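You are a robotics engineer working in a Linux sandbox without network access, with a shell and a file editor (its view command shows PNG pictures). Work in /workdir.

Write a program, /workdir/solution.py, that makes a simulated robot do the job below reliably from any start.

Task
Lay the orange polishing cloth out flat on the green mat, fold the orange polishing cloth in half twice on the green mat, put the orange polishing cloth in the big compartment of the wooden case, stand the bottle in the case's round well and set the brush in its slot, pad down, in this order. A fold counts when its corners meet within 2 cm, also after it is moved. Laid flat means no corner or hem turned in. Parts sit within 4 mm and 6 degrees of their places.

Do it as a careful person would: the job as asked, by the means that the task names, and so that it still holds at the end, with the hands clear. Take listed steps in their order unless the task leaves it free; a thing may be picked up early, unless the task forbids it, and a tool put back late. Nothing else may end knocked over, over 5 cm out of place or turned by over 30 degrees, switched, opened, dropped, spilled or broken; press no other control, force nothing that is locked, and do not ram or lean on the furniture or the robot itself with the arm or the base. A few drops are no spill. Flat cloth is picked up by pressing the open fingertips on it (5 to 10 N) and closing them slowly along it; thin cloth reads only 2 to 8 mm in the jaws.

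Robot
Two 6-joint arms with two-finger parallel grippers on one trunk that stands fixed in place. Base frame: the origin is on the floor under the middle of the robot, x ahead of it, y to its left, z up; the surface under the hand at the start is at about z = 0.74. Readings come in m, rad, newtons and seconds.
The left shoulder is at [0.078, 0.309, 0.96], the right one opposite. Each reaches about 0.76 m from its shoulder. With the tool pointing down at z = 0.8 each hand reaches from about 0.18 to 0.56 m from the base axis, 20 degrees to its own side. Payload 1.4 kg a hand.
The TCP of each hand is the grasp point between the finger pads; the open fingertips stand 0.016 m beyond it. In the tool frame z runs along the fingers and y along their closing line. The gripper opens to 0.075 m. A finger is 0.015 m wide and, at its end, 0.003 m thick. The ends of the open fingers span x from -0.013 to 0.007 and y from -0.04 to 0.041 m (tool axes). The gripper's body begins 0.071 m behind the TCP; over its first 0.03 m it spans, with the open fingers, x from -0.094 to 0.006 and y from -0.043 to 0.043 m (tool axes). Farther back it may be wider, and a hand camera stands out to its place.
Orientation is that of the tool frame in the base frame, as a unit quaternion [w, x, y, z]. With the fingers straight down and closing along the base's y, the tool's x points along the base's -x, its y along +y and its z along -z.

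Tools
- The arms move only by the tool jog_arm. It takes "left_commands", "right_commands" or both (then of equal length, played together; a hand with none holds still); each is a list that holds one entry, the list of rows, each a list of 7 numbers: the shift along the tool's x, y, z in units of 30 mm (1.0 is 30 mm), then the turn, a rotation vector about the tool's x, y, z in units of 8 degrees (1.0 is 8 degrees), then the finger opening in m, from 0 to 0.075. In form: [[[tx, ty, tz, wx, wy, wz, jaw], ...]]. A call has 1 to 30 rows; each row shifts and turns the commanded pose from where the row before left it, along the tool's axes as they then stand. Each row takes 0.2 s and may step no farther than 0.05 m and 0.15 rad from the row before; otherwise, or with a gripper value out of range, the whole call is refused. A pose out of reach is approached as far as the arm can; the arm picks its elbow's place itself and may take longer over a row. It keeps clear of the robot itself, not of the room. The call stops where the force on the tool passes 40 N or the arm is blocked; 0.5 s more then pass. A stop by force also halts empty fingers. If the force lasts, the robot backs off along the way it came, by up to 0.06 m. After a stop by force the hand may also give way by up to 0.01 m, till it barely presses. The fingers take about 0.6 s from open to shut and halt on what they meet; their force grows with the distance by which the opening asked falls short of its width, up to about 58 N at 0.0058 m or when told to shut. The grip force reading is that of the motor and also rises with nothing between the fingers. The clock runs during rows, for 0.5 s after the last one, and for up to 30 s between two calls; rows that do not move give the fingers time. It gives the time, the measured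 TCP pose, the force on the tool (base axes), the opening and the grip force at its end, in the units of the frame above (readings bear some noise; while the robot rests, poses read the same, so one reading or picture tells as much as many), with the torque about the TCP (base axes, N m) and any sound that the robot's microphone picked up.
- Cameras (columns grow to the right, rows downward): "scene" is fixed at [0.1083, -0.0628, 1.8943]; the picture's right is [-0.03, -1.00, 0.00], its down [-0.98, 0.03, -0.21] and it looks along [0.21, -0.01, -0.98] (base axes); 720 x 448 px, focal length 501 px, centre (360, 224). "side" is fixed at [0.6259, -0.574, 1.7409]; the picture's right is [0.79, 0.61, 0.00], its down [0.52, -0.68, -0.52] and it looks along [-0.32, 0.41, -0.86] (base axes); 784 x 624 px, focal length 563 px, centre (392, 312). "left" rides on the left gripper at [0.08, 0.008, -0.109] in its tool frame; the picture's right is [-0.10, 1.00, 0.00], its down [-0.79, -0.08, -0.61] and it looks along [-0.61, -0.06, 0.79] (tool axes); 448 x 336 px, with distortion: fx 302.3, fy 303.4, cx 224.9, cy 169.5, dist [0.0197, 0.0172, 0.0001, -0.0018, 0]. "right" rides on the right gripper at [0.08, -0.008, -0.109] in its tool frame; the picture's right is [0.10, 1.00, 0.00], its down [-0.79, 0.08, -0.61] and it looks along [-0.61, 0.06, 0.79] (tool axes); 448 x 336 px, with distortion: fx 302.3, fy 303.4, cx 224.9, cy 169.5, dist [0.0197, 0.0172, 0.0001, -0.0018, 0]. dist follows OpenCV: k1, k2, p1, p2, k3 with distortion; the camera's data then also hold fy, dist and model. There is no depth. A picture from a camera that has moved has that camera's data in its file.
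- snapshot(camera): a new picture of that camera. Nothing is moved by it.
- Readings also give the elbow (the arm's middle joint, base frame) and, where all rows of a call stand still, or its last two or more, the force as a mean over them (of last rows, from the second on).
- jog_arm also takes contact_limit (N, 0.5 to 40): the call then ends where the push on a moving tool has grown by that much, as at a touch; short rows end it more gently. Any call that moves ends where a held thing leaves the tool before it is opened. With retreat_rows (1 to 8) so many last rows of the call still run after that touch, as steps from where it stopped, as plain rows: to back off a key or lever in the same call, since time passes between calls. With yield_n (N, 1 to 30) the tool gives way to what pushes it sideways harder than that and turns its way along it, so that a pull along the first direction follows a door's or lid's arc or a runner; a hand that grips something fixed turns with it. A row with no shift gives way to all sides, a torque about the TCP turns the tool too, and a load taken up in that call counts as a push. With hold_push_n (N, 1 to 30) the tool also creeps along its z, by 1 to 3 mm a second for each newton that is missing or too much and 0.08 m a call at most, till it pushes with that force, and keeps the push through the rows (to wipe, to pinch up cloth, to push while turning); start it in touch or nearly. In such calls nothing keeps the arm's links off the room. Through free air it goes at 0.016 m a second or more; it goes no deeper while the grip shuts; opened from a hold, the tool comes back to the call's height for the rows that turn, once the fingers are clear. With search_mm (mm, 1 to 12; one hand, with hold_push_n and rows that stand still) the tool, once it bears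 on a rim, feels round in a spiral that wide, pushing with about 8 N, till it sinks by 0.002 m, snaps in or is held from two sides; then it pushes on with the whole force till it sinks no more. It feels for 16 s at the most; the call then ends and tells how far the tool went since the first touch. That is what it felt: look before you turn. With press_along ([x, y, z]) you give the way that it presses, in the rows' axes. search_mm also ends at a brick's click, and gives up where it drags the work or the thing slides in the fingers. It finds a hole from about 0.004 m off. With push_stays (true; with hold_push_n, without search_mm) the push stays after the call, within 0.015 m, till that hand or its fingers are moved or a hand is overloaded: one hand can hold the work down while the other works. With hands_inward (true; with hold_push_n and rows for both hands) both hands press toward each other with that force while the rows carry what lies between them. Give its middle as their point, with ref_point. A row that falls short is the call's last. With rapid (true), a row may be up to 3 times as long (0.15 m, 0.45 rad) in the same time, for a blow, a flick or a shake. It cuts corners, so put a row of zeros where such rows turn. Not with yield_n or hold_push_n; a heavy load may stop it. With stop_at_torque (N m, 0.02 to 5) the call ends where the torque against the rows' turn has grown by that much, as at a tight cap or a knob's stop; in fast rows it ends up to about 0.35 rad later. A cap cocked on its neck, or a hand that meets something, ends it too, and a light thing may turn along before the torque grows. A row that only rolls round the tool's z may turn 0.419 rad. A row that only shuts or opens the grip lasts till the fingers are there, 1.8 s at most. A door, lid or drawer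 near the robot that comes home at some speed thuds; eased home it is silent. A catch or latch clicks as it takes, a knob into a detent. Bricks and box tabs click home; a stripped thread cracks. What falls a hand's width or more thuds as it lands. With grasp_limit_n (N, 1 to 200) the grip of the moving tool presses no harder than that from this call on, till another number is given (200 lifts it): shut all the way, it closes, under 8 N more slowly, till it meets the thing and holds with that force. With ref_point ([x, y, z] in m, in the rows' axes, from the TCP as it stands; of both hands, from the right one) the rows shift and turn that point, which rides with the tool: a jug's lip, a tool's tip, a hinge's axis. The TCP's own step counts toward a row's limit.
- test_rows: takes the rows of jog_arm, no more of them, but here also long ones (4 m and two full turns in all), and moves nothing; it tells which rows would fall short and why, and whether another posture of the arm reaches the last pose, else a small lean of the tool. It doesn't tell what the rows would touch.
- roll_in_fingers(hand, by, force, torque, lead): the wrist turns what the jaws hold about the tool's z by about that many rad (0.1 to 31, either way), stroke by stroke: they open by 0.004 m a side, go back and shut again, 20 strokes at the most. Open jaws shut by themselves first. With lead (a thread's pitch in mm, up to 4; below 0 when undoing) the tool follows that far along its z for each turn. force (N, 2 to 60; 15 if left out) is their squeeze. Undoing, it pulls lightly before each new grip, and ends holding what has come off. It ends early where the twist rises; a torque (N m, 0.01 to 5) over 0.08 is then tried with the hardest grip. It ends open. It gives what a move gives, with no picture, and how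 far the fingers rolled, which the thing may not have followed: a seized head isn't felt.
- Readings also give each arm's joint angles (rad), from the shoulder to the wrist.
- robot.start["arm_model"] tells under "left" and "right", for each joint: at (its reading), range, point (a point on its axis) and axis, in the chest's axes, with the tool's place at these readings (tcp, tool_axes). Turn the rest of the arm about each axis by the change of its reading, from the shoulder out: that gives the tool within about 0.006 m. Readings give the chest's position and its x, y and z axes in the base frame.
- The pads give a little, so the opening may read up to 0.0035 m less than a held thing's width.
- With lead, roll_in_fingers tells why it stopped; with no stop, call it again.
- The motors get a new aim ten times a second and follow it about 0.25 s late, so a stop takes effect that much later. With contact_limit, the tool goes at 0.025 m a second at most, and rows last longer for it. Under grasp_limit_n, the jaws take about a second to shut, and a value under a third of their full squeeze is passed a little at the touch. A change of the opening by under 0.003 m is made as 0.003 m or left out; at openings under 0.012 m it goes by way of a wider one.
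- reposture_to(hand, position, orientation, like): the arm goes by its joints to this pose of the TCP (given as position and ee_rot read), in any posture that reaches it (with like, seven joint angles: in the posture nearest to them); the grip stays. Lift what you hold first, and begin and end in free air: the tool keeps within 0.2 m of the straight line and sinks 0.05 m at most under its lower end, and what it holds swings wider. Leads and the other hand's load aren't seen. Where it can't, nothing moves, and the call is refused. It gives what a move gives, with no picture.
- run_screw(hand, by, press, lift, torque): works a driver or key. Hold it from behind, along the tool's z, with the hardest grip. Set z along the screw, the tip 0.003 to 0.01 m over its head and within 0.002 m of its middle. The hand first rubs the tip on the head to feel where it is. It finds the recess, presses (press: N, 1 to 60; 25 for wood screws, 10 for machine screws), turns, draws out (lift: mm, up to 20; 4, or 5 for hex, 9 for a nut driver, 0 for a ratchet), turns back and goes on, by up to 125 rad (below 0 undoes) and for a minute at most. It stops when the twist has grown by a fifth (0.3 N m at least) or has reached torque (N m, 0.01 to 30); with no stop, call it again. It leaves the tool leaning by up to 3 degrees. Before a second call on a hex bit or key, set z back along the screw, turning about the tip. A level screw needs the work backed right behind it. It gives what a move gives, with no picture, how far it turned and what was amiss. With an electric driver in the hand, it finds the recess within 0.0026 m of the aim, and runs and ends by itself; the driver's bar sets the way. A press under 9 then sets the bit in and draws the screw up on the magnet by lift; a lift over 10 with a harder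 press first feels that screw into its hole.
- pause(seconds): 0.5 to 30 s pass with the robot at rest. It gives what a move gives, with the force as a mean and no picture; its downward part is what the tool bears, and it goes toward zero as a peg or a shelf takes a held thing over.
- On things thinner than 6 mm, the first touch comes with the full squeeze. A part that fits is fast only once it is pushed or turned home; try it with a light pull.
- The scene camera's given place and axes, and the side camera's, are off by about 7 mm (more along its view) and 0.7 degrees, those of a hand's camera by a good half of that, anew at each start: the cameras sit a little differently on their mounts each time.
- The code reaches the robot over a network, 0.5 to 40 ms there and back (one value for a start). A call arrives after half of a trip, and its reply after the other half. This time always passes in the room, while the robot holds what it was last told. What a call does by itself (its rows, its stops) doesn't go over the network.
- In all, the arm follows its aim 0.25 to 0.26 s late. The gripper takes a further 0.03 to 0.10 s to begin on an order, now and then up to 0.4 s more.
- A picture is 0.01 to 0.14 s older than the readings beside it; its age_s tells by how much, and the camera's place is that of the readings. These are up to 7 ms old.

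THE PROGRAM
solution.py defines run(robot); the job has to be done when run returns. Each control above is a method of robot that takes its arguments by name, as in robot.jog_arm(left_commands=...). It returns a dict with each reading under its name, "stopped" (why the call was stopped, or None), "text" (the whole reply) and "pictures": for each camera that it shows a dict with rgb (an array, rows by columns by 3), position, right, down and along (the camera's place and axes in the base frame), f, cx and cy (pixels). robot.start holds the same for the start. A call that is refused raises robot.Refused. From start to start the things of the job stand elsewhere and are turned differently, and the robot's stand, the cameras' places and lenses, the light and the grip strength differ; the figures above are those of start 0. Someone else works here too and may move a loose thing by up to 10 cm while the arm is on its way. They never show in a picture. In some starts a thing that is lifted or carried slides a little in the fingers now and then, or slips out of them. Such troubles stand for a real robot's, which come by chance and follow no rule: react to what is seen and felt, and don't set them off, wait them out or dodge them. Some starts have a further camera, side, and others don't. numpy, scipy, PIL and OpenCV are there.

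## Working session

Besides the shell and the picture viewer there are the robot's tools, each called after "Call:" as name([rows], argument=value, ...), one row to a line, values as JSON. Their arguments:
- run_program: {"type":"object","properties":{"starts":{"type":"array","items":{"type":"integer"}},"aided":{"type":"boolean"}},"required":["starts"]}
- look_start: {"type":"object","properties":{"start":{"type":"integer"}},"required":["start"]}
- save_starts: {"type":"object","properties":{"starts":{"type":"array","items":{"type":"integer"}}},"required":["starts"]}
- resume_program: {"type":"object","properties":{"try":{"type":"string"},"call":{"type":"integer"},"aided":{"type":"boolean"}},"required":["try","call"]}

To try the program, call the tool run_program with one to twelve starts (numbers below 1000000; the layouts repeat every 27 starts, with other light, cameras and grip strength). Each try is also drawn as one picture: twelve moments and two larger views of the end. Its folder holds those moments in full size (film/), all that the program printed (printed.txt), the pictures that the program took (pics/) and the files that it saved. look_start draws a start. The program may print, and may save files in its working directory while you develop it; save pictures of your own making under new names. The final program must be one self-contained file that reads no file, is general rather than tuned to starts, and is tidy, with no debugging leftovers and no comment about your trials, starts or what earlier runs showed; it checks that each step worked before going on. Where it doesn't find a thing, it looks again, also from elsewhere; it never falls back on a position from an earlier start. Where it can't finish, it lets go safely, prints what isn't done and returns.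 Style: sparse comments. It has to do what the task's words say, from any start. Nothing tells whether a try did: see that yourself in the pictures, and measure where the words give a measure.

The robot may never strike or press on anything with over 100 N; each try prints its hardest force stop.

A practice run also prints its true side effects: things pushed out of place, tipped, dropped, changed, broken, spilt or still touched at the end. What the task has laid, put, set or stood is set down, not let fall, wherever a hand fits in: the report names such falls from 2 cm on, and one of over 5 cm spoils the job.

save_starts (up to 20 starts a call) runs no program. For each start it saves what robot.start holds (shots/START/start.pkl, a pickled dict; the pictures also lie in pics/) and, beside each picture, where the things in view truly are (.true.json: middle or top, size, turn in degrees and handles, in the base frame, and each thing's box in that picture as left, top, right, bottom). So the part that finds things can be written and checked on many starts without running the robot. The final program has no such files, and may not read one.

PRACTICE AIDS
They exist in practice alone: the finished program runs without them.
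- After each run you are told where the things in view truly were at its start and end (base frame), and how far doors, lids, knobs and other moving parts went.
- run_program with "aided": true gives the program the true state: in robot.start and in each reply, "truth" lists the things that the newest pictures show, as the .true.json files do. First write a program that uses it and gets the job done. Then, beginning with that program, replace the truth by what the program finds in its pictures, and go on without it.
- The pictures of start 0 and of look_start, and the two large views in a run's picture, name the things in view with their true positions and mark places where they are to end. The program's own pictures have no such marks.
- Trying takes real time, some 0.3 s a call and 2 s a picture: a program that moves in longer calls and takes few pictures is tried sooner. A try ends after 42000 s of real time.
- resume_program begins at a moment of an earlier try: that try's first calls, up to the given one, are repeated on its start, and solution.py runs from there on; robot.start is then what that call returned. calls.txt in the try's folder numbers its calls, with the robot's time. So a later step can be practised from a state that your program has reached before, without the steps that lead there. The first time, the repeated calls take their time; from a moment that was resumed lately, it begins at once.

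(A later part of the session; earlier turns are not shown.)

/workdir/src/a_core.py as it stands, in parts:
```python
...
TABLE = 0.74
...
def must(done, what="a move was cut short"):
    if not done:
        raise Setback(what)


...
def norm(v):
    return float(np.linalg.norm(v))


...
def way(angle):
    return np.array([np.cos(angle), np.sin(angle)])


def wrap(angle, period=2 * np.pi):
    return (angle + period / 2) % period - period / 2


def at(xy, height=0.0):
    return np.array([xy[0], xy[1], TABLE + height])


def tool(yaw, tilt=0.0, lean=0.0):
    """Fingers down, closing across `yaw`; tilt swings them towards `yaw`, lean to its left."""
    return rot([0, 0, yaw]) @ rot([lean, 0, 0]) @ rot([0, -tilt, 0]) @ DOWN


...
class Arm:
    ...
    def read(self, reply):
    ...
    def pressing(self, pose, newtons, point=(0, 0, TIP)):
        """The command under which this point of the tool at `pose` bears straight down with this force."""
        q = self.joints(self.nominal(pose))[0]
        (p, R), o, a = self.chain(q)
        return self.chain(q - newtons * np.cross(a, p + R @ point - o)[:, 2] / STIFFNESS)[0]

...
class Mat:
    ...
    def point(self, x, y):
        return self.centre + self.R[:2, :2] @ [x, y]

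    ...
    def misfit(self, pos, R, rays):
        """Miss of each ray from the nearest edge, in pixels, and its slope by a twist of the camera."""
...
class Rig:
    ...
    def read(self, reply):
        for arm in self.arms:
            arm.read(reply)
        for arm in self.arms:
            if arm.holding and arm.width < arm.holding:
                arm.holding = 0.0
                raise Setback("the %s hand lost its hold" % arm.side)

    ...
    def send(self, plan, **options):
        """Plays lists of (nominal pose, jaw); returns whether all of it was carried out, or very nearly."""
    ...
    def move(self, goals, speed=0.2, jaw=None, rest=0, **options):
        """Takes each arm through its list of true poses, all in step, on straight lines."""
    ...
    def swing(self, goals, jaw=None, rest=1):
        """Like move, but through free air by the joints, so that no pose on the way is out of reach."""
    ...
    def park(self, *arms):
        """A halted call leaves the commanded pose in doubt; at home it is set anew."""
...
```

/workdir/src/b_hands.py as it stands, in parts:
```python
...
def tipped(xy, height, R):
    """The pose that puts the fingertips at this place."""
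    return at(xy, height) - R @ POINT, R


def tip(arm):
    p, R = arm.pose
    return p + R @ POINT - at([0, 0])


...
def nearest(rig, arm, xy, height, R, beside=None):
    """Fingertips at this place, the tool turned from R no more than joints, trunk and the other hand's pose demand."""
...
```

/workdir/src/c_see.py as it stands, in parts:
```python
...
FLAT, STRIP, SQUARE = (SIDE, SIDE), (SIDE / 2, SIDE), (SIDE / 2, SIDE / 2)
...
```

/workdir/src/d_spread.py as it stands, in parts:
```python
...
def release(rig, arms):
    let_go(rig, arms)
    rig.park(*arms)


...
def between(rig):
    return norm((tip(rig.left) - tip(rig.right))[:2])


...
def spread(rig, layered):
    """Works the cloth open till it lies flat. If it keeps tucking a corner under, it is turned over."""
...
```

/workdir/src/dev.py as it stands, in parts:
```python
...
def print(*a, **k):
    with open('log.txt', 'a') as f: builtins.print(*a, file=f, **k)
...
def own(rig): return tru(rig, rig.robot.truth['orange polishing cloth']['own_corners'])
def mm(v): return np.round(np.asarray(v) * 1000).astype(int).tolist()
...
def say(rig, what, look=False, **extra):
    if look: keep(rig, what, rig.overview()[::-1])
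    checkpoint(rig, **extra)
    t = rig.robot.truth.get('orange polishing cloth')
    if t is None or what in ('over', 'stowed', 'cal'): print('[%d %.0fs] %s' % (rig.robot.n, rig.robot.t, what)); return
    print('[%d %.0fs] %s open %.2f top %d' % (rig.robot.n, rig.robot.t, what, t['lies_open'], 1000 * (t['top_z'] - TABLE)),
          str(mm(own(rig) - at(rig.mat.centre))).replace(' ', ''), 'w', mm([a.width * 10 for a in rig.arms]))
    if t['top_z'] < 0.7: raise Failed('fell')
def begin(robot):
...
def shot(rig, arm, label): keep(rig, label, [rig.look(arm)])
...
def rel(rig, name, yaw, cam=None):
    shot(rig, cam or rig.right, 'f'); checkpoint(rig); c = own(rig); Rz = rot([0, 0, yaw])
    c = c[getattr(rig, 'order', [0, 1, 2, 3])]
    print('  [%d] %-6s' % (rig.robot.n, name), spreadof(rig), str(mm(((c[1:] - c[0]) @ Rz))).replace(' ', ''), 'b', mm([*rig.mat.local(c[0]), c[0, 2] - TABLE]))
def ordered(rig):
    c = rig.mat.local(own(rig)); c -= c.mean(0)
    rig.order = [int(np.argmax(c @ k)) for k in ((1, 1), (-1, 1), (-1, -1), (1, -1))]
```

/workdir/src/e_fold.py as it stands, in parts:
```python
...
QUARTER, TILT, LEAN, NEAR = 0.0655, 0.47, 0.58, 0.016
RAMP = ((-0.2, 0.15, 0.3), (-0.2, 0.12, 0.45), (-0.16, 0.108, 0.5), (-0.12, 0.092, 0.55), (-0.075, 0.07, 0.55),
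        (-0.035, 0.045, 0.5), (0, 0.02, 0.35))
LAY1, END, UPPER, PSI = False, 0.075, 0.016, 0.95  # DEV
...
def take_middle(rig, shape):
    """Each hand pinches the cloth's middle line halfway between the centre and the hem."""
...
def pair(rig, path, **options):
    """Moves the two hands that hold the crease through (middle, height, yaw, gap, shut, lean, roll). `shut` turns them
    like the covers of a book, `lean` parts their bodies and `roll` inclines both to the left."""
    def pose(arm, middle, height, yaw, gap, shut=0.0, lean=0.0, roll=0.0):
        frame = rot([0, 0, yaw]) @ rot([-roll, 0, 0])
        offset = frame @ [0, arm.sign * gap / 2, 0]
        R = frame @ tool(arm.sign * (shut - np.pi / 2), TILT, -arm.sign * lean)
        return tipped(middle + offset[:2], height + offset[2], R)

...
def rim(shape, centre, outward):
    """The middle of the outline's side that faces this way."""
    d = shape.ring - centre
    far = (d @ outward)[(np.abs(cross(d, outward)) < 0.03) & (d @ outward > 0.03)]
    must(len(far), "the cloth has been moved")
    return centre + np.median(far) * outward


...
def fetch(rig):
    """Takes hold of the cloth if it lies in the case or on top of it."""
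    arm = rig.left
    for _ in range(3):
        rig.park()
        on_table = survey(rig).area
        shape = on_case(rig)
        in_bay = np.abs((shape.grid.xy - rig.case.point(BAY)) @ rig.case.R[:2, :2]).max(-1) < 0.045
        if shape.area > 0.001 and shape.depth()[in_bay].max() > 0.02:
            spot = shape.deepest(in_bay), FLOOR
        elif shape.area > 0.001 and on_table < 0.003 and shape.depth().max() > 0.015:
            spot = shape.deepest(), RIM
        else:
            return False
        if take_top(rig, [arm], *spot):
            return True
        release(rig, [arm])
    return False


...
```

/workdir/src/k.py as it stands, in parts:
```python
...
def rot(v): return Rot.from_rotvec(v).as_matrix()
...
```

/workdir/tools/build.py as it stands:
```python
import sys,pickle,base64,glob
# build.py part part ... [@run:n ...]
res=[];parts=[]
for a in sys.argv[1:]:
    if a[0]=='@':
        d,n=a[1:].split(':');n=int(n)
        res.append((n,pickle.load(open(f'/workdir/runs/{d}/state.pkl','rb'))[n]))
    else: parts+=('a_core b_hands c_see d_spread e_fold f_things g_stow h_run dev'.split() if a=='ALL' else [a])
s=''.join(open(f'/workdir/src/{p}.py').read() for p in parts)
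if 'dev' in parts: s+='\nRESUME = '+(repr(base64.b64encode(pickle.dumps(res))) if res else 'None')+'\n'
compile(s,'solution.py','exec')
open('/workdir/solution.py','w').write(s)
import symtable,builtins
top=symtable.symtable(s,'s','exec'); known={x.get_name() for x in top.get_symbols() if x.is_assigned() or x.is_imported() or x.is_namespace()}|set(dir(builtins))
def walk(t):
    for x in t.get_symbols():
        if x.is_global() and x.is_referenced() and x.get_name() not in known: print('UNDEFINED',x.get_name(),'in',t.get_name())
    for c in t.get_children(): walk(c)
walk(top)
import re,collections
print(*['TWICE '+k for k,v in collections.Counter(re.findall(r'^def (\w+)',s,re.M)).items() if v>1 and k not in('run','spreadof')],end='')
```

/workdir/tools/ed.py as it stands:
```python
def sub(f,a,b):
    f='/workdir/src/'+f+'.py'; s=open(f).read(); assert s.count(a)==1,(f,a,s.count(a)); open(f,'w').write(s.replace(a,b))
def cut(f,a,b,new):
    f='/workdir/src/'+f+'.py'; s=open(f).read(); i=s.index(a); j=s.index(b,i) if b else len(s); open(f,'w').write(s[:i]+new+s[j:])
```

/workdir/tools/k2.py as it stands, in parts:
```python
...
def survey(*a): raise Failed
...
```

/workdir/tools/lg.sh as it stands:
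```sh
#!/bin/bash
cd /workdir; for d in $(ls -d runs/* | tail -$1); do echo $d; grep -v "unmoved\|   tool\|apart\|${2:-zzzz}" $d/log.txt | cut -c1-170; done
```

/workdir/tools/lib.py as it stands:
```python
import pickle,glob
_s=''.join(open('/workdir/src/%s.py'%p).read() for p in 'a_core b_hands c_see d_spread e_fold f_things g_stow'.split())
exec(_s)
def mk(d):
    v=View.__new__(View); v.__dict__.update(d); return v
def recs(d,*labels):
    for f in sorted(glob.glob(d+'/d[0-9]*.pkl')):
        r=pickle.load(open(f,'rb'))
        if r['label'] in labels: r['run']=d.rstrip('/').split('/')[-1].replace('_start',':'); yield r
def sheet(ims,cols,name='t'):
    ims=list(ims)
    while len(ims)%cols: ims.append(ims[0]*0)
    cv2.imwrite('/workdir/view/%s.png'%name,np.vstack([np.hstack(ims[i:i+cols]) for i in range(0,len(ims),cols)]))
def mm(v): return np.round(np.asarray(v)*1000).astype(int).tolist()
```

```bash
cd /workdir && tools/lg.sh 1; S=0.35 G=1 python3 tools/fp.py f,survey 5 360 177_start14:130:999
```

```text
runs/177_start14
[122 177s] flat open 1.00 top 9 [[-127,168,1],[-136,-84,7],[118,-93,1],[123,159,2]] w [0, 0]
  [132] tent l [106, 109] true [105, -103] [-55, -59] w 19
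  [133] tent r [106, 108] true [104, -105] [-58, -60] w 19
[133 201s] pinched open 0.82 top 42 [[-107,168,1],[-116,-82,7],[93,-92,1],[101,157,2]] w [19, 19]
[137 208s] down1 open 0.49 top 27 [[-140,164,2],[-143,-87,8],[-140,-91,1],[-139,157,1]] w [19, 19]
[144 219s] strip open 0.52 top 16 [[-140,164,2],[-143,-87,8],[-140,-91,1],[-139,157,1]] w [747, 747]
[169 265s] pressed open 0.52 top 13 [[-140,164,2],[-143,-87,8],[-140,-91,1],[-139,157,1]] w [747, 44]
[194 310s] pressed open 0.53 top 11 [[-142,164,2],[-144,-87,8],[-141,-91,1],[-142,157,1]] w [747, 44]
```

View /workdir/view/t.png

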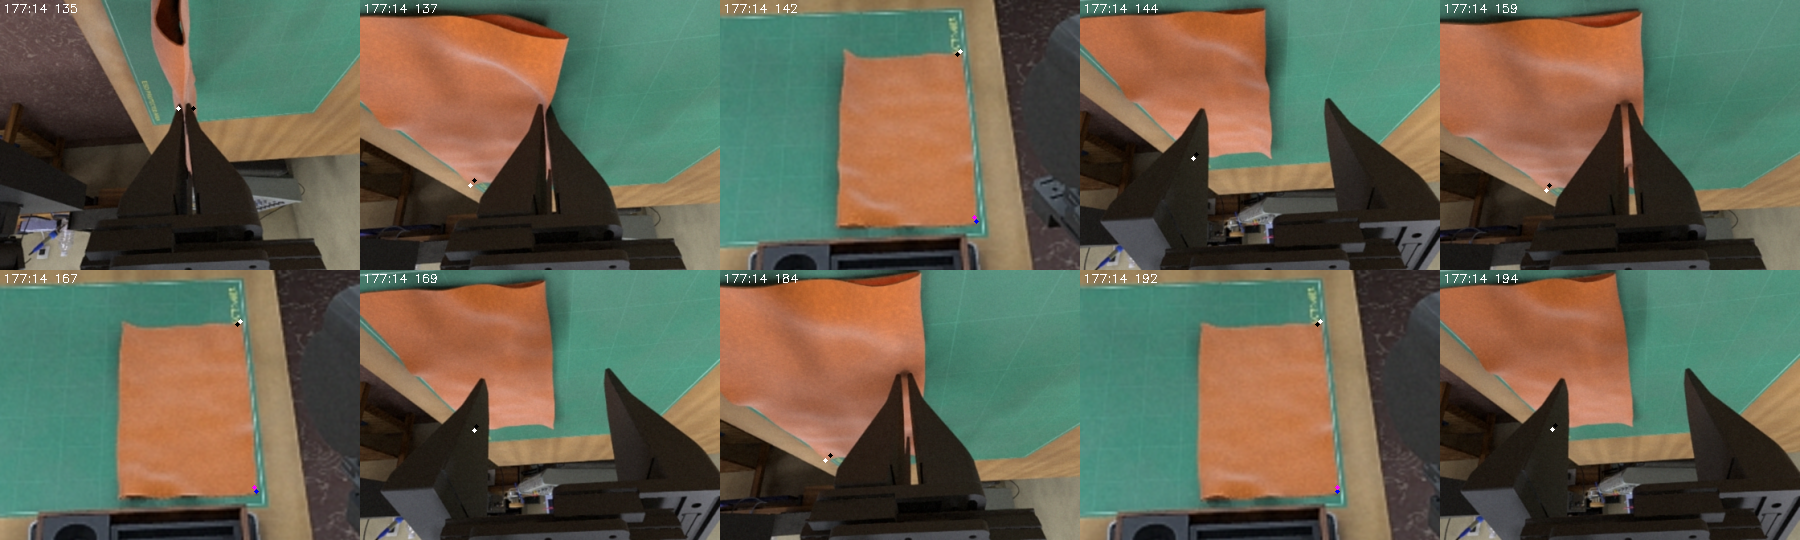

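```bash
cd /workdir && python3 - <<'E'
exec(open('tools/ed.py').read())
sub('e_fold','''shut=0.0, lean=0.0, roll=0.0):
        frame = rot([0, 0, yaw]) @ rot([-roll, 0, 0])''','''shut=0.0, lean=0.0, roll=0.0, dip=0.0):
        frame = rot([0, 0, yaw]) @ rot([0, dip, 0]) @ rot([-roll, 0, 0])''')
E
cat > src/exp78.py <<'E'
def main(robot):
    global LIMIT, QUARTER
    LIMIT = 1200
    rig = begin(robot)
    QUARTER = QQ
    shape = survey(rig); say(rig, 'flat')
    mat, (left, right) = rig.mat, rig.arms
    ordered(rig)
    take_middle(rig, shape)
    gap, middle, yaw = between(rig), (tip(left) + tip(right))[:2] / 2, mat.yaw
    spot = mat.point(-0.1, 0.055)
    pair(rig, [(middle - [0.01, 0], 0.06, yaw, gap), (spot, 0.14, yaw, gap)], speed=0.1)
    def show(name, dip):
        shot(rig, right, 'f'); c = (own(rig)[rig.order] - at([0, 0]) - (tip(left) + tip(right)) / 2) @ rot([0, 0, yaw]) @ rot([0, dip, 0])
        print(name, rig.robot.n, 'x', mm(c[:, 0]), 'y', mm(c[:, 1]), 'z', mm(c[:, 2]))
    for dip in (0, 0.25, 0.5, 0.8, 0, 0.25, 0.5):
        path = [(spot, 0.17, yaw, np.hypot(NEAR * np.sin(shut), gap * np.cos(shut)), shut, LEAN * (shut / 1.57) ** 1.1, 0, dip * min(1, shut / 0.8))
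               for shut in np.linspace(0, np.pi / 2, 7)]
        pair(rig, path, speed=0.12, rest=2); show('dip %.2f' % dip, dip)
        if dip > 0.3:
            pair(rig, [(*path[-1][:-1], 0.2)], speed=0.12, rest=2); show('     0.2', 0.2)
        pair(rig, path[::-1], speed=0.12, rest=1)
E
(echo "QQ = 0.096"; cat src/exp78.py) > src/k.py; python3 tools/build.py ALL k @166_start14:117
```

```text
(no output)
```

Call:
resume_program(try="166_start14", call=117, aided=true)

```text
start 14: the program ran to its end; ended at 205 s after 19 calls; force stops 0; side effects: none; picture: runs/178_start14/film.png
truly, at the start (base frame, m): orange polishing cloth middle [0.465, -0.309, 0.757], its own corners [[0.476, -0.193, 0.741], [0.47, -0.289, 0.741], [0.515, -0.383, 0.744], [0.474, -0.254, 0.773]], 24% lying open; green mat top [0.525, -0.055, 0.74], turned -90.0 degrees; big compartment of the wooden case top [0.485, 0.298, 0.75], turned -90.0 degrees; cleaner bottle middle [0.523, 0.543, 0.789], turned -73.0 degrees; record brush middle [0.449, 0.432, 0.76], turned -81.0 degrees; cleaning job tray middle [0.485, 0.31, 0.747], turned -90.0 degrees; wooden case middle [0.485, 0.268, 0.758], turned -90.0 degrees
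truly, at the end (base frame, m): orange polishing cloth middle [0.504, -0.023, 0.743], its own corners [[0.399, 0.11, 0.741], [0.4, -0.14, 0.745], [0.575, -0.169, 0.741], [0.642, 0.07, 0.742]], 86% lying open; green mat top [0.525, -0.055, 0.74], turned -90.0 degrees; big compartment of the wooden case top [0.485, 0.298, 0.75], turned -90.0 degrees; cleaner bottle middle [0.523, 0.543, 0.789], turned -73.0 degrees; record brush middle [0.449, 0.432, 0.76], turned -81.0 degrees; wooden case middle [0.485, 0.268, 0.758], turned -90.0 degrees; cleaning job tray middle [0.485, 0.31, 0.747], turned -90.0 degrees
truly, parts that move: channel one fader slides from 0 (shut) to 70 (open) mm: 0 at the start, 0 to 0 on the way, 0 at the end; channel two fader slides from 0 (shut) to 70 (open) mm: 8 at the start, 8 to 8 on the way, 8 at the end; channel three fader slides from 0 (shut) to 70 (open) mm: 4 at the start, 4 to 4 on the way, 4 at the end; channel four fader slides from 0 (shut) to 70 (open) mm: 0 at the start, 0 to 0 on the way, 0 at the end
```

```bash
cd /workdir && (echo "QQ = 0.0655"; cat src/exp78.py) > src/k.py; python3 tools/build.py ALL k @166_start14:117
```

```text
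(no output)
```

Call:
resume_program(try="166_start14", call=117, aided=true)

```text
start 14: the program ran to its end; ended at 238 s after 35 calls; force stops 0; side effects: care cloth is still touched; picture: runs/179_start14/film.png
truly, at the start (base frame, m): orange polishing cloth middle [0.465, -0.309, 0.757], its own corners [[0.476, -0.193, 0.741], [0.47, -0.289, 0.741], [0.515, -0.383, 0.744], [0.474, -0.254, 0.773]], 24% lying open; green mat top [0.525, -0.055, 0.74], turned -90.0 degrees; big compartment of the wooden case top [0.485, 0.298, 0.75], turned -90.0 degrees; cleaner bottle middle [0.523, 0.543, 0.789], turned -73.0 degrees; record brush middle [0.449, 0.432, 0.76], turned -81.0 degrees; cleaning job tray middle [0.485, 0.31, 0.747], turned -90.0 degrees; wooden case middle [0.485, 0.268, 0.758], turned -90.0 degrees
truly, at the end (base frame, m): orange polishing cloth middle [0.409, 0.0, 0.854], its own corners [[0.388, 0.115, 0.8], [0.384, -0.102, 0.8], [0.409, -0.117, 0.797], [0.394, 0.111, 0.795]], 17% lying open; green mat top [0.525, -0.055, 0.74], turned -90.0 degrees; big compartment of the wooden case top [0.485, 0.298, 0.75], turned -90.0 degrees; cleaner bottle middle [0.523, 0.543, 0.789], turned -73.0 degrees; record brush middle [0.449, 0.432, 0.76], turned -81.0 degrees; wooden case middle [0.485, 0.268, 0.758], turned -90.0 degrees; cleaning job tray middle [0.485, 0.31, 0.747], turned -90.0 degrees
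truly, parts that move: channel one fader slides from 0 (shut) to 70 (open) mm: 0 at the start, 0 to 0 on the way, 0 at the end; channel two fader slides from 0 (shut) to 70 (open) mm: 8 at the start, 8 to 8 on the way, 8 at the end; channel three fader slides from 0 (shut) to 70 (open) mm: 4 at the start, 4 to 4 on the way, 4 at the end; channel four fader slides from 0 (shut) to 70 (open) mm: 0 at the start, 0 to 0 on the way, 0 at the end
```

```bash
cd /workdir && tools/lg.sh 2; S=0.35 G=10 python3 tools/fp.py f 5 320 178_start14 179_start14
```

```text
runs/178_start14
[122 177s] flat open 1.00 top 9 [[-127,168,1],[-136,-84,7],[118,-93,1],[123,159,2]] w [0, 0]
  [132] tent l [103, 104] true [101, -104] [-19, -28] w 19
  [133] tent r [106, 91] true [103, -89] [-31, -38] w 19
EXC <run_path>.Setback: the pinch missed the middle []
runs/179_start14
[122 177s] flat open 1.00 top 9 [[-127,168,1],[-136,-84,7],[118,-93,1],[123,159,2]] w [0, 0]
  [132] tent l [107, 109] true [104, -104] [-57, -59] w 19
  [133] tent r [106, 109] true [104, -107] [-58, -58] w 19
[133 198s] pinched open 0.82 top 41 [[-108,167,1],[-115,-83,7],[96,-90,1],[100,158,2]] w [19, 19]
dip 0.00 136 x [-56, -56, -49, -57] y [16, 8, 13, -2] z [-112, -108, -110, -116]
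dip 0.25 139 x [-48, -46, -42, -49] y [14, 9, 11, -5] z [-115, -112, -113, -119]
dip 0.50 142 x [-14, -23, -22, -15] y [36, 19, -4, -36] z [-116, -116, -117, -119]
     0.2 144 x [-35, -40, -36, -43] y [25, 10, 10, -12] z [-117, -114, -115, -120]
   ! 146 left hand out of reach, approached as far as the arm can: row 8 (row 8: joint 4 at its end (1 is at the shoulder); short by 0.004 m and 0.052 rad)
   ! 146 right hand out of reach, approached as far as the arm can: row 8 (row 8: joint 4 at its end (1 is at the shoulder); short by 0.002 m and 0.105 rad)
   ! 147 left hand out of reach, approached as far as the arm can: row 1 (row 1: joint 4 at its end (1 is at the shoulder); short by 0.005 m and 0.122 rad)
   ! 147 right hand out of reach, approached as far as the arm can: row 1 (row 1: joint 4 at its end (1 is at the shoulder); short by 0.004 m and 0.087 rad)
   ! 148 left hand out of reach, approached as far as the arm can: row 1 (row 1: joint 4 at its end (1 is at the shoulder); short by 0.004 m and 0.105 rad)
   ! 148 right hand out of reach, approached as far as the arm can: row 1 (row 1: joint 4 at its end (1 is at the shoulder); short by 0.005 m and 0.087 rad)
   ! 149 left hand out of reach, approached as far as the arm can: row 1 (row 1: joint 4 at its end (1 is at the shoulder); short by 0.004 m and 0.105 rad)
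   ! 149 right hand out of reach, approached as far as the arm can: row 1 (row 1: joint 4 at its end (1 is at the shoulder); short by 0.005 m and 0.07 rad)
   ! 150 left hand out of reach, approached as far as the arm can: row 1 (row 1: joint 4 at its end (1 is at the shoulder); short by 0.004 m and 0.105 rad)
   ! 150 right hand out of reach, approached as far as the arm can: row 1 (row 1: joint 4 at its end (1 is at the shoulder); short by 0.005 m and 0.07 rad)
   ! 151 left hand out of reach, approached as far as the arm can: row 1 (row 1: joint 4 at its end (1 is at the shoulder); short by 0.004 m and 0.087 rad)
   ! 151 right hand out of reach, approached as far as the arm can: row 1 (row 1: joint 4 at its end (1 is at the shoulder); short by 0.005 m and 0.07 rad)
   ! 152 left hand out of reach, approached as far as the arm can: row 1 (row 1: joint 4 at its end (1 is at the shoulder); short by 0.004 m and 0.087 rad)
   ! 152 right hand out of reach, approached as far as the arm can: row 1 (row 1: joint 4 at its end (1 is at the shoulder); short by 0.005 m and 0.052 rad)
EXC <run_path>.Setback: a move was cut short [('main', 2161)]
```

View /workdir/view/t.png

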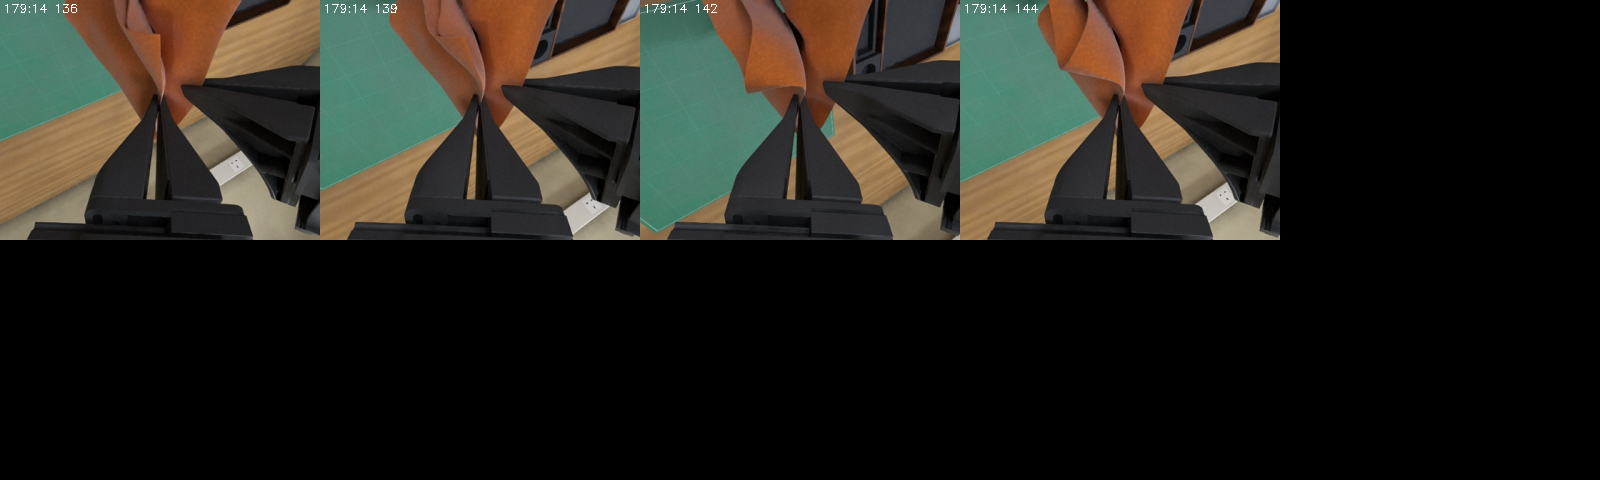

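```bash
cd /workdir && for d in runs/1[2-6][0-9]_*; do if grep -q "   bay \|pack \[" $d/log.txt 2>/dev/null; then python3 - $d <<'E'
import sys,re,numpy as np
out=[]
for l in open(sys.argv[1]+'/log.txt'):
    m=re.match(r'\[(\d+) \d+s\] (fold_twice|pack|square|packed|fold2|fold |folded2)\b.*top (\d+) (\[\[.*\]\]) w',l)
    if m:
        c=np.array(eval(m.group(4))); out.append('%s:%d(t%s)'%(m.group(2)[:6],np.linalg.norm(c[:,None]-c,axis=2).max(),m.group(3)))
print(sys.argv[1][5:],' '.join(out))
E
fi; done
```

```text
122_start11 pack:17(t27)
123_start0 pack:15(t15) pack:15(t15) pack:18(t25)
128_start1 fold_t:14(t18) pack:14(t29)
128_start3 fold_t:15(t20) pack:29(t36)
129_start0 fold_t:20(t28) pack:25(t28) pack:28(t27) pack:28(t26)
133_start5 fold_t:12(t19) pack:17(t24)
149_start12 fold_t:227(t28) fold_t:29(t30) pack:26(t41) fold_t:28(t28) pack:130(t58)
149_start14 fold_t:15(t17) pack:16(t25)
149_start16 fold_t:250(t18) fold_t:37(t26) pack:70(t62)
149_start2 fold_t:29(t27) pack:143(t78) fold_t:13(t19) pack:13(t26)
149_start4 fold_t:44(t38) pack:34(t39)
149_start9 fold_t:50(t17) fold_t:57(t27) pack:44(t32)
162_start9 fold_t:55(t21) pack:124(t79)
165_start27 fold_t:221(t23) fold_t:33(t27) pack:37(t26) fold_t:57(t31)
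165_start28 fold_t:45(t27) pack:45(t26) pack:47(t25) fold_t:22(t29) pack:23(t30) pack:23(t30) pack:23(t30)
166_start12 pack:22(t35)
166_start14 pack:28(t39)
166_start2 pack:50(t22) pack:49(t19) pack:50(t19)
166_start27 pack:136(t31)
166_start34 pack:35(t33)
166_start4 pack:56(t34)
166_start43 pack:16(t28)
166_start47 pack:62(t33)
166_start48 pack:34(t23)
```

```bash
cd /workdir && sed -n '150,156p' runs/176_start14/calls.txt | cut -c1-100; head -3 runs/176_start14/calls.txt | cut -c1-200; cat > src/exp79.py <<'E'
def tap(rig, arm, spots, R, push=3.0, jaw=0.0):
    rig.swing({arm: nearest(rig, arm, spots[0], 0.05, R)}, jaw=jaw)
    for xy in spots:
        low = nearest(rig, arm, xy, 0.004, R)
        rig.move({arm: [tipped(xy, h, low[1]) for h in (0.035, 0.008)]}, speed=0.06)
        rig.send({arm: [(arm.pressing(low, f), jaw) for f in (0, push, push)]})
        rig.move({arm: tipped(xy, 0.035, low[1])}, speed=0.1)
        rel(rig, 'tap', YAW, arm); print('      top', mm(rig.robot.truth['orange polishing cloth']['top_z'] - TABLE))

def main(robot):
    global LIMIT, YAW
    LIMIT = 900
    rig = begin(robot); rig.order = [3, 0, 1, 2]
    shape = survey(rig); say(rig, 'square')
    mat, (left, right) = rig.mat, rig.arms
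    centre, yaw, _ = shape.misfit(SQUARE)
    YAW = yaw = wrap(yaw - PSI, np.pi / 2) + PSI
    u, v = way(yaw), way(yaw + np.pi / 2)
    rel(rig, 'start', yaw)
    c = rim(shape, centre, u) - 0.01 * u
    tap(rig, left, [c + s * v for s in (0.045, 0.015, -0.015, -0.045)], tool(yaw - np.pi / 2, 0.4))
    c = rim(shape, centre, v) - 0.014 * v
    tap(rig, left, [c + s * u for s in (0.015, -0.015, -0.045)], tool(yaw - np.pi / 2, 0.3))
    rig.park(); survey(rig); say(rig, 'pressed')
E
python3 tools/build.py ALL exp79 @176_start14:154
```

```text
150 221.2 s jog_arm
151 222.3 s jog_arm
152 225.8 s jog_arm
153 225.8 s snapshot
154 225.8 s snapshot
155 226.9 s jog_arm
156 226.9 s snapshot
1 2.4 s jog_arm
2 2.4 s snapshot
3 2.4 s snapshot
UNDEFINED YAW in tap
```

Call:
resume_program(try="176_start14", call=154, aided=true)

```text
start 14: the program ran to its end; ended at 264 s after 39 calls; force stops 0; side effects: none; picture: runs/180_start14/film.png
truly, at the start (base frame, m): orange polishing cloth middle [0.465, -0.309, 0.757], its own corners [[0.476, -0.193, 0.741], [0.47, -0.289, 0.741], [0.515, -0.383, 0.744], [0.474, -0.254, 0.773]], 24% lying open; green mat top [0.525, -0.055, 0.74], turned -90.0 degrees; big compartment of the wooden case top [0.485, 0.298, 0.75], turned -90.0 degrees; cleaner bottle middle [0.523, 0.543, 0.789], turned -73.0 degrees; record brush middle [0.449, 0.432, 0.76], turned -81.0 degrees; cleaning job tray middle [0.485, 0.31, 0.747], turned -90.0 degrees; wooden case middle [0.485, 0.268, 0.758], turned -90.0 degrees
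truly, at the end (base frame, m): orange polishing cloth middle [0.439, -0.026, 0.744], its own corners [[0.42, -0.11, 0.741], [0.423, -0.106, 0.742], [0.434, -0.107, 0.744], [0.438, -0.09, 0.74]], 28% lying open; green mat top [0.525, -0.055, 0.74], turned -90.0 degrees; big compartment of the wooden case top [0.485, 0.298, 0.75], turned -90.0 degrees; cleaner bottle middle [0.523, 0.543, 0.789], turned -73.0 degrees; record brush middle [0.449, 0.432, 0.76], turned -81.0 degrees; cleaning job tray middle [0.485, 0.31, 0.747], turned -90.0 degrees; wooden case middle [0.485, 0.268, 0.758], turned -90.0 degrees; channel one fader middle [0.484, -0.698, 0.789], slid to 0.0 (shut 0.0, open 0.07); channel two fader middle [0.481, -0.728, 0.789], slid to 0.008 (shut 0.0, open 0.07); channel three fader middle [0.466, -0.755, 0.789], slid to 0.004 (shut 0.0, open 0.07); channel four fader middle [0.451, -0.781, 0.789], slid to 0.0 (shut 0.0, open 0.07)
truly, parts that move: channel one fader slides from 0 (shut) to 70 (open) mm: 0 at the start, 0 to 0 on the way, 0 at the end; channel two fader slides from 0 (shut) to 70 (open) mm: 8 at the start, 8 to 8 on the way, 8 at the end; channel three fader slides from 0 (shut) to 70 (open) mm: 4 at the start, 4 to 4 on the way, 4 at the end; channel four fader slides from 0 (shut) to 70 (open) mm: 0 at the start, 0 to 0 on the way, 0 at the end
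```

```bash
cd /workdir && tools/lg.sh 1; S=0.25 G=1 python3 tools/fp.py f,survey 5 360 180_start14
```

```text
runs/180_start14
[159 228s] square open 0.28 top 30 [[-107,-55,1],[-101,-50,2],[-85,-55,3],[-87,-36,0]] w [244, 233]
  [160] start  28/28 [[-27,-3,1],[-20,-2,2],[-10,-16,3]] b [-87, -37, 0]
  [165] tap    28/28 [[-27,-3,1],[-20,-2,2],[-9,-15,3]] b [-87, -37, 0]
      top 31
  [169] tap    27/27 [[-27,-3,1],[-19,-2,2],[-9,-16,3]] b [-86, -37, 0]
      top 31
  [173] tap    28/28 [[-27,-4,1],[-19,-3,3],[-9,-16,3]] b [-86, -36, 0]
      top 31
  [177] tap    26/26 [[-26,-4,1],[-19,-4,3],[-9,-16,3]] b [-86, -36, 0]
      top 31
  [182] tap    26/26 [[-26,-4,1],[-19,-3,3],[-9,-15,3]] b [-86, -36, 0]
      top 32
  [186] tap    27/27 [[-26,-5,1],[-20,-5,3],[-11,-14,4]] b [-86, -35, 0]
      top 32
  [190] tap    27/27 [[-26,-5,1],[-22,-3,2],[-14,-11,4]] b [-87, -35, 0]
      top 21
[193 264s] pressed open 0.28 top 21 [[-105,-54,1],[-102,-50,2],[-91,-51,4],[-87,-34,0]] w [0, 233]
```

View /workdir/view/t.png

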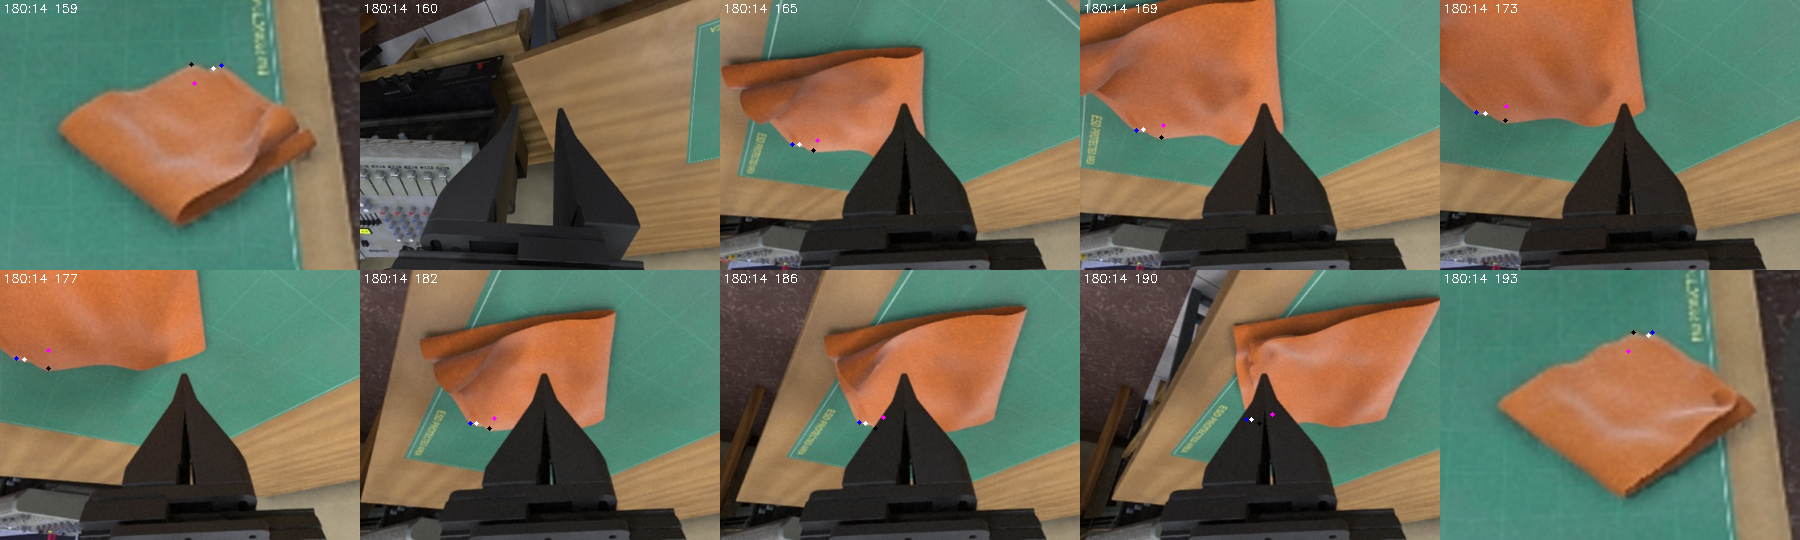

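```bash
cd /workdir && cat > src/exp80.py <<'E'
def form(rig, path, **options):
    """(middle, height, yaw, gap, shut, lean, roll, dip, slope)"""
    def pose(arm, middle, height, yaw, gap, shut=0.0, lean=0.0, roll=0.0, dip=0.0, dx=0.0):
        frame = rot([0, 0, yaw]) @ rot([0, dip, 0]) @ rot([-roll, 0, 0])
        offset = frame @ [arm.sign * dx / 2, arm.sign * gap / 2, 0]
        R = frame @ tool(arm.sign * (shut - np.pi / 2), TILT, -arm.sign * lean)
        return tipped(middle + offset[:2], height + offset[2], R)
    must(rig.move({arm: [pose(arm, *step) for step in path] for arm in rig.arms}, **options))

WALL = [(-0.175, 0.17, 0.2), (-0.175, 0.14, 0.2), (-0.13, 0.115, 0.35), (-0.08, 0.08, 0.55), (-0.04, 0.05, 0.55), (-0.015, 0.03, 0.45), (0.02, 0.02, 0.35)]
def cycle(rig, gap, spot, name, dip=0.0, skew=0.0, d=1, path=None, near=0.016, lean=0.58, more=0.0, dx=0.0, speed=0.12, close=0.12):
    yaw = rig.mat.yaw; path = path or RAMP
    end = np.pi / 2 - np.arcsin((near - 0.016) / gap)
    shut = [(spot, 0.17, yaw, np.hypot(NEAR * np.sin(s), gap * np.cos(s)) if s < end else near, s, lean * (s / end) ** 1.1, 0, dip * min(1, s / 0.8), dx * s / end) for s in np.linspace(0, end, 7)]
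    form(rig, shut, speed=close, rest=1)
    P = lambda path: [(spot + d * s * way(yaw + np.pi / 2), h, yaw + skew * np.clip((0.12 - h) / 0.06, 0, 1), near, end, lean, d * (roll + more * (h > 0.03)), dip * np.clip((h - 0.02) / 0.06, 0, 1), dx) for s, h, roll in path]
    def show(what, yaw):
        shot(rig, rig.right if d > 0 else rig.left, what); c = own(rig)[rig.order] - at([0, 0]); Rz = rot([0, 0, yaw])
        c = (c - [tip(a) for a in (rig.left, rig.left, rig.right, rig.right)]) @ Rz
        return c[::d] * [1, d, 1]
    form(rig, P(path[:1]), speed=0.12, rest=2); a = show('h', yaw)
    form(rig, P(path[1:]), speed=speed, rest=1); b = show('f', yaw + skew)
    print('%-8s %d hang x%s y%s z%s  LAID x%s y%s  %d' % (name, rig.robot.n, *(str(mm(v)).replace(' ', '') for v in (*a.T, *b.T[:2])), mm(np.linalg.norm(b[:, None, :2] - b[:, :2], axis=2).max())))
    form(rig, P([(-0.02, 0.06, 0.2), (-0.06, 0.14, 0)]) + shut[::-1], speed=0.15)

def main(robot):
    global LIMIT
    LIMIT = 1200
    rig = begin(robot)
    shape = survey(rig); say(rig, 'flat')
    mat, (left, right) = rig.mat, rig.arms
    ordered(rig)
    take_middle(rig, shape)
    gap, middle, yaw = between(rig), (tip(left) + tip(right))[:2] / 2, mat.yaw
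    spot = mat.point(np.clip(0.44 - mat.centre[0], -0.078, 0), np.clip(-mat.centre[1], 0.055, 0.075))
    pair(rig, [(middle - [0.01, 0], 0.06, yaw, gap), (spot, 0.14, yaw, gap)], speed=0.1)
    say(rig, 'lifted')
    for name, kw in VARIANTS:
        cycle(rig, gap, spot, name, **kw)
E
(cat src/exp80.py; cat <<'E'
VARIANTS = [('base', {}), ('dip-.15', dict(dip=-0.15)), ('dip-.3', dict(dip=-0.3)), ('wall', dict(d=-1, path=WALL)), ('open', dict(near=0.04, lean=0.47)),
  ('skew+', dict(skew=0.25)), ('skew-', dict(skew=-0.25)), ('roll', dict(more=0.2)), ('dx', dict(dx=0.01)), ('slow', dict(speed=0.06, close=0.06))] * 2
E
) > src/k.py; python3 tools/build.py ALL k @166_start14:117
```

```text
(no output)
```

Call:
resume_program(try="166_start14", call=117, aided=true)

```text
start 14: the program ran to its end; ended at 550 s after 139 calls; force stops 0; side effects: care cloth is still touched; picture: runs/181_start14/film.png
truly, at the start (base frame, m): orange polishing cloth middle [0.465, -0.309, 0.757], its own corners [[0.476, -0.193, 0.741], [0.47, -0.289, 0.741], [0.515, -0.383, 0.744], [0.474, -0.254, 0.773]], 24% lying open; green mat top [0.525, -0.055, 0.74], turned -90.0 degrees; big compartment of the wooden case top [0.485, 0.298, 0.75], turned -90.0 degrees; cleaner bottle middle [0.523, 0.543, 0.789], turned -73.0 degrees; record brush middle [0.449, 0.432, 0.76], turned -81.0 degrees; cleaning job tray middle [0.485, 0.31, 0.747], turned -90.0 degrees; wooden case middle [0.485, 0.268, 0.758], turned -90.0 degrees
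truly, at the end (base frame, m): orange polishing cloth middle [0.452, -0.001, 0.852], its own corners [[0.478, 0.116, 0.793], [0.441, -0.117, 0.791], [0.447, -0.125, 0.794], [0.473, 0.094, 0.804]], 8% lying open; green mat top [0.525, -0.055, 0.74], turned -90.0 degrees; big compartment of the wooden case top [0.485, 0.298, 0.75], turned -90.0 degrees; cleaner bottle middle [0.523, 0.543, 0.789], turned -73.0 degrees; record brush middle [0.449, 0.432, 0.76], turned -81.0 degrees; wooden case middle [0.485, 0.268, 0.758], turned -90.0 degrees; cleaning job tray middle [0.485, 0.31, 0.747], turned -90.0 degrees
truly, parts that move: channel one fader slides from 0 (shut) to 70 (open) mm: 0 at the start, 0 to 0 on the way, 0 at the end; channel two fader slides from 0 (shut) to 70 (open) mm: 8 at the start, 8 to 8 on the way, 8 at the end; channel three fader slides from 0 (shut) to 70 (open) mm: 4 at the start, 4 to 4 on the way, 4 at the end; channel four fader slides from 0 (shut) to 70 (open) mm: 0 at the start, 0 to 0 on the way, 0 at the end
```

```bash
cd /workdir && tools/lg.sh 1; G=1 python3 tools/fp.py f 5 320 181_start14
```

```text
runs/181_start14
[122 177s] flat open 1.00 top 9 [[-127,168,1],[-136,-84,7],[118,-93,1],[123,159,2]] w [0, 0]
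  [132] tent l [106, 108] true [104, -103] [-55, -60] w 19
  [133] tent r [106, 109] true [103, -108] [-59, -60] w 19
[133 205s] pinched open 0.83 top 41 [[-107,168,1],[-115,-82,7],[96,-91,1],[100,157,2]] w [19, 19]
[134 208s] lifted open 0.10 top 153 [[-78,184,28],[-108,-57,26],[-82,-64,23],[-72,175,24]] w [19, 19]
base     139 hang x[-52,-54,-49,-59] y[-1,-9,11,-4] z[-113,-106,-115,-116]  LAID x[-63,-67,-60,-52] y[-109,-103,-90,-105]  19
dip-.15  145 hang x[-41,-47,-38,-45] y[-1,-8,10,0] z[-119,-111,-119,-123]  LAID x[-63,-72,-57,-56] y[-111,-100,-100,-105]  17
dip-.3   151 hang x[-27,-43,-21,-32] y[-2,-12,7,-3] z[-124,-113,-124,-126]  LAID x[-59,-74,-56,-56] y[-111,-96,-100,-104]  21
wall     157 hang x[-56,-46,-63,-54] y[-6,-18,11,0] z[-117,-112,-108,-114]  LAID x[-63,-50,-76,-57] y[-110,-116,-77,-94]  46
open     163 hang x[-47,-58,-56,-63] y[1,-2,-2,-14] z[-114,-108,-114,-112]  LAID x[-72,-82,-75,-64] y[-103,-98,-61,-85]  43
skew+    169 hang x[-50,-70,-51,-61] y[-12,-25,-1,-12] z[-113,-99,-116,-113]  LAID x[-65,-81,-64,-66] y[-108,-92,-89,-93]  23
skew-    175 hang x[-48,-71,-52,-61] y[-16,-26,-3,-13] z[-114,-98,-115,-113]  LAID x[-49,-72,-56,-56] y[-115,-101,-102,-106]  28
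roll     181 hang x[-45,-72,-52,-62] y[-11,-19,-1,-13] z[-116,-95,-116,-113]  LAID x[-58,-82,-63,-63] y[-113,-91,-95,-98]  33
dx       187 hang x[-45,-72,-53,-61] y[-7,-14,4,-5] z[-117,-98,-116,-114]  LAID x[-57,-79,-60,-62] y[-113,-94,-95,-96]  29
slow     194 hang x[-46,-71,-53,-60] y[-17,-25,-5,-14] z[-116,-98,-115,-112]  LAID x[-56,-77,-61,-61] y[-113,-100,-100,-102]  25
base     200 hang x[-46,-73,-54,-61] y[-13,-23,-1,-11] z[-116,-97,-115,-113]  LAID x[-57,-81,-65,-65] y[-113,-93,-92,-94]  31
dip-.15  206 hang x[-38,-64,-37,-45] y[-6,-21,8,-2] z[-121,-104,-121,-120]  LAID x[-56,-82,-57,-59] y[-115,-93,-102,-103]  34
dip-.3   212 hang x[-27,-50,-17,-31] y[-6,-16,7,-3] z[-123,-113,-126,-125]  LAID x[-56,-79,-51,-55] y[-113,-96,-107,-107]  30
wall     218 hang x[-58,-48,-72,-53] y[-5,-14,6,-3] z[-114,-115,-107,-116]  LAID x[-66,-51,-82,-63] y[-107,-112,-77,-97]  47
open     224 hang x[-50,-71,-57,-66] y[-1,-12,1,-5] z[-114,-102,-113,-110]  LAID x[-50,-82,-71,-70] y[-94,-99,-66,-70]  35
skew+    230 hang x[-42,-73,-53,-62] y[-4,-30,-5,-14] z[-99,-96,-116,-112]  LAID x[-49,-85,-62,-63] y[-96,-92,-95,-97]  35
skew-    236 hang x[-44,-73,-53,-63] y[-8,-32,-8,-18] z[-100,-97,-115,-111]  LAID x[-34,-70,-50,-55] y[-102,-103,-103,-104]  37
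roll     242 hang x[-41,-72,-56,-66] y[-6,-34,-13,-22] z[-101,-93,-113,-108]  LAID x[-43,-82,-61,-63] y[-100,-94,-98,-99]  39
dx       248 hang x[-43,-73,-51,-62] y[1,-19,0,-9] z[-102,-99,-117,-112]  LAID x[-40,-78,-56,-60] y[-100,-96,-98,-98]  38
slow     255 hang x[-44,-73,-51,-62] y[-5,-27,-1,-10] z[-102,-99,-116,-112]  LAID x[-38,-79,-60,-61] y[-99,-101,-97,-98]  41
```

View /workdir/view/t.png

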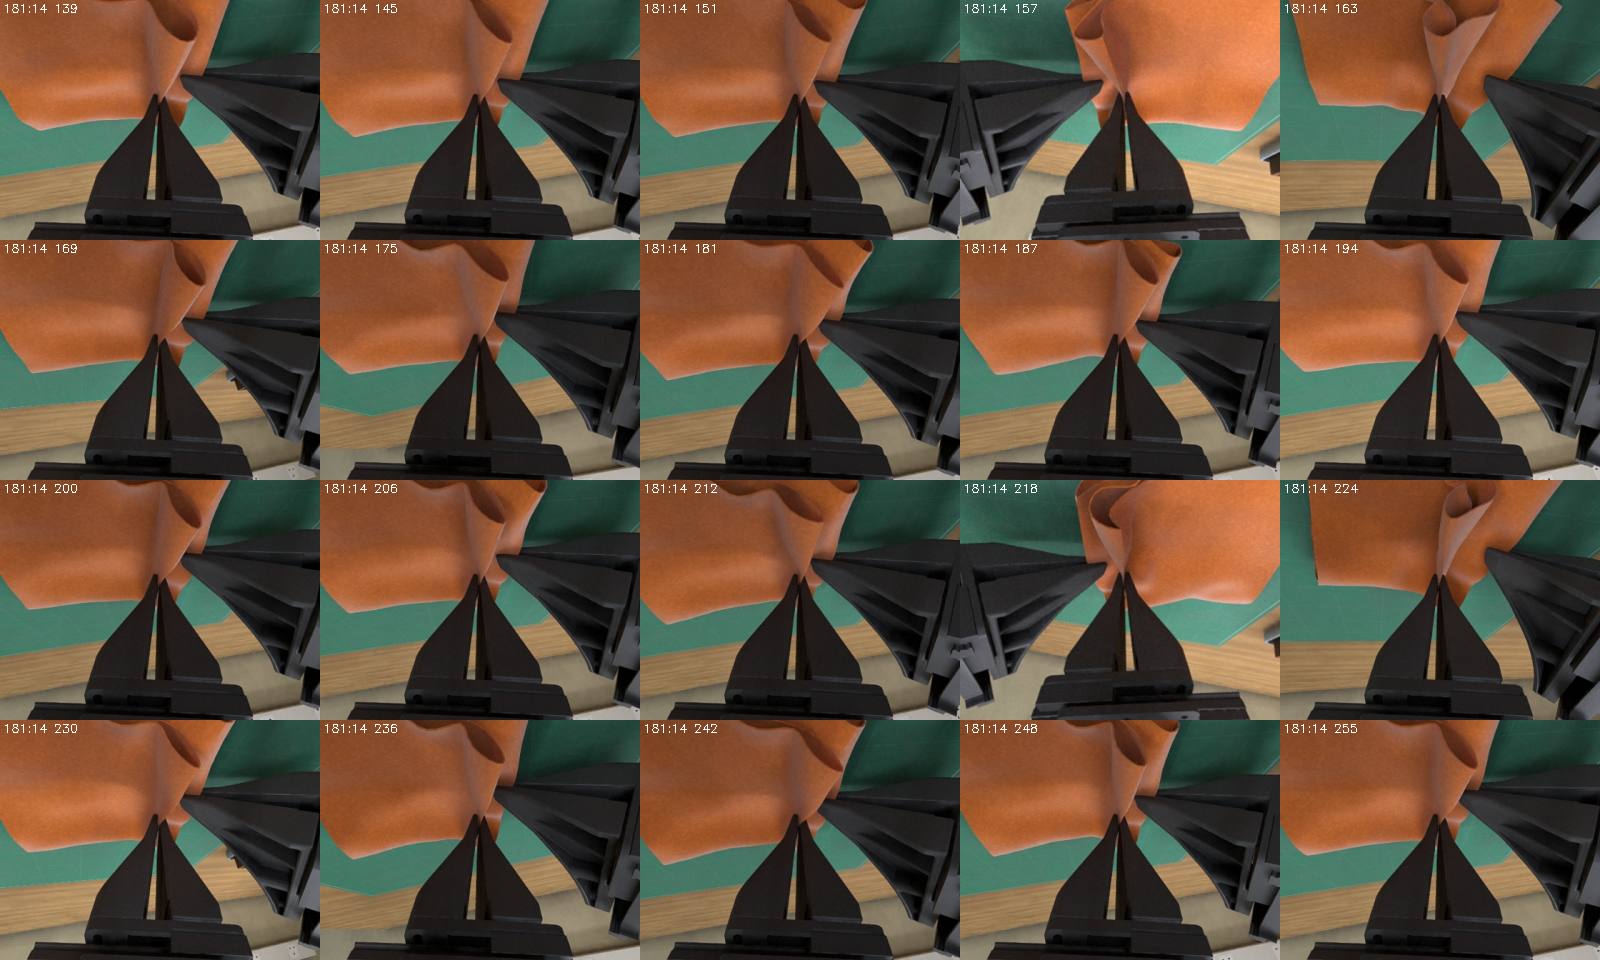

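```bash
cd /workdir && python3 - <<'E'
exec(open('tools/ed.py').read())
sub('exp80','''    take_middle(rig, shape)
''','''    for _ in range(3):
        try: take_middle(rig, shape); break
        except Setback: release(rig, rig.arms); shape = spread(rig, False)
''')
E
(cat src/exp80.py; cat <<'E'
QUARTER = 0.102
VARIANTS = [('base', {}), ('dip.15', dict(dip=0.15)), ('dip-.1', dict(dip=-0.1)), ('dip.3', dict(dip=0.3, skew=-0.2))]
E
) > src/k.py; python3 tools/build.py ALL k @166_start14:117; grep -n "^I1\|G1, \|I1, " src_bak_166/e_fold.py | head -3
```

```text
7:G1, E1, I1, P1, G2, E2, P2, D2 = 0.046, 0.019, 0.02, 6.0, 0.046, 0.019, 9.0, 0.0  # DEV
55:    if not (pinch(rig, places, G1, P1, ease=E1) and halved(rig, places)) or TRIAL:
```

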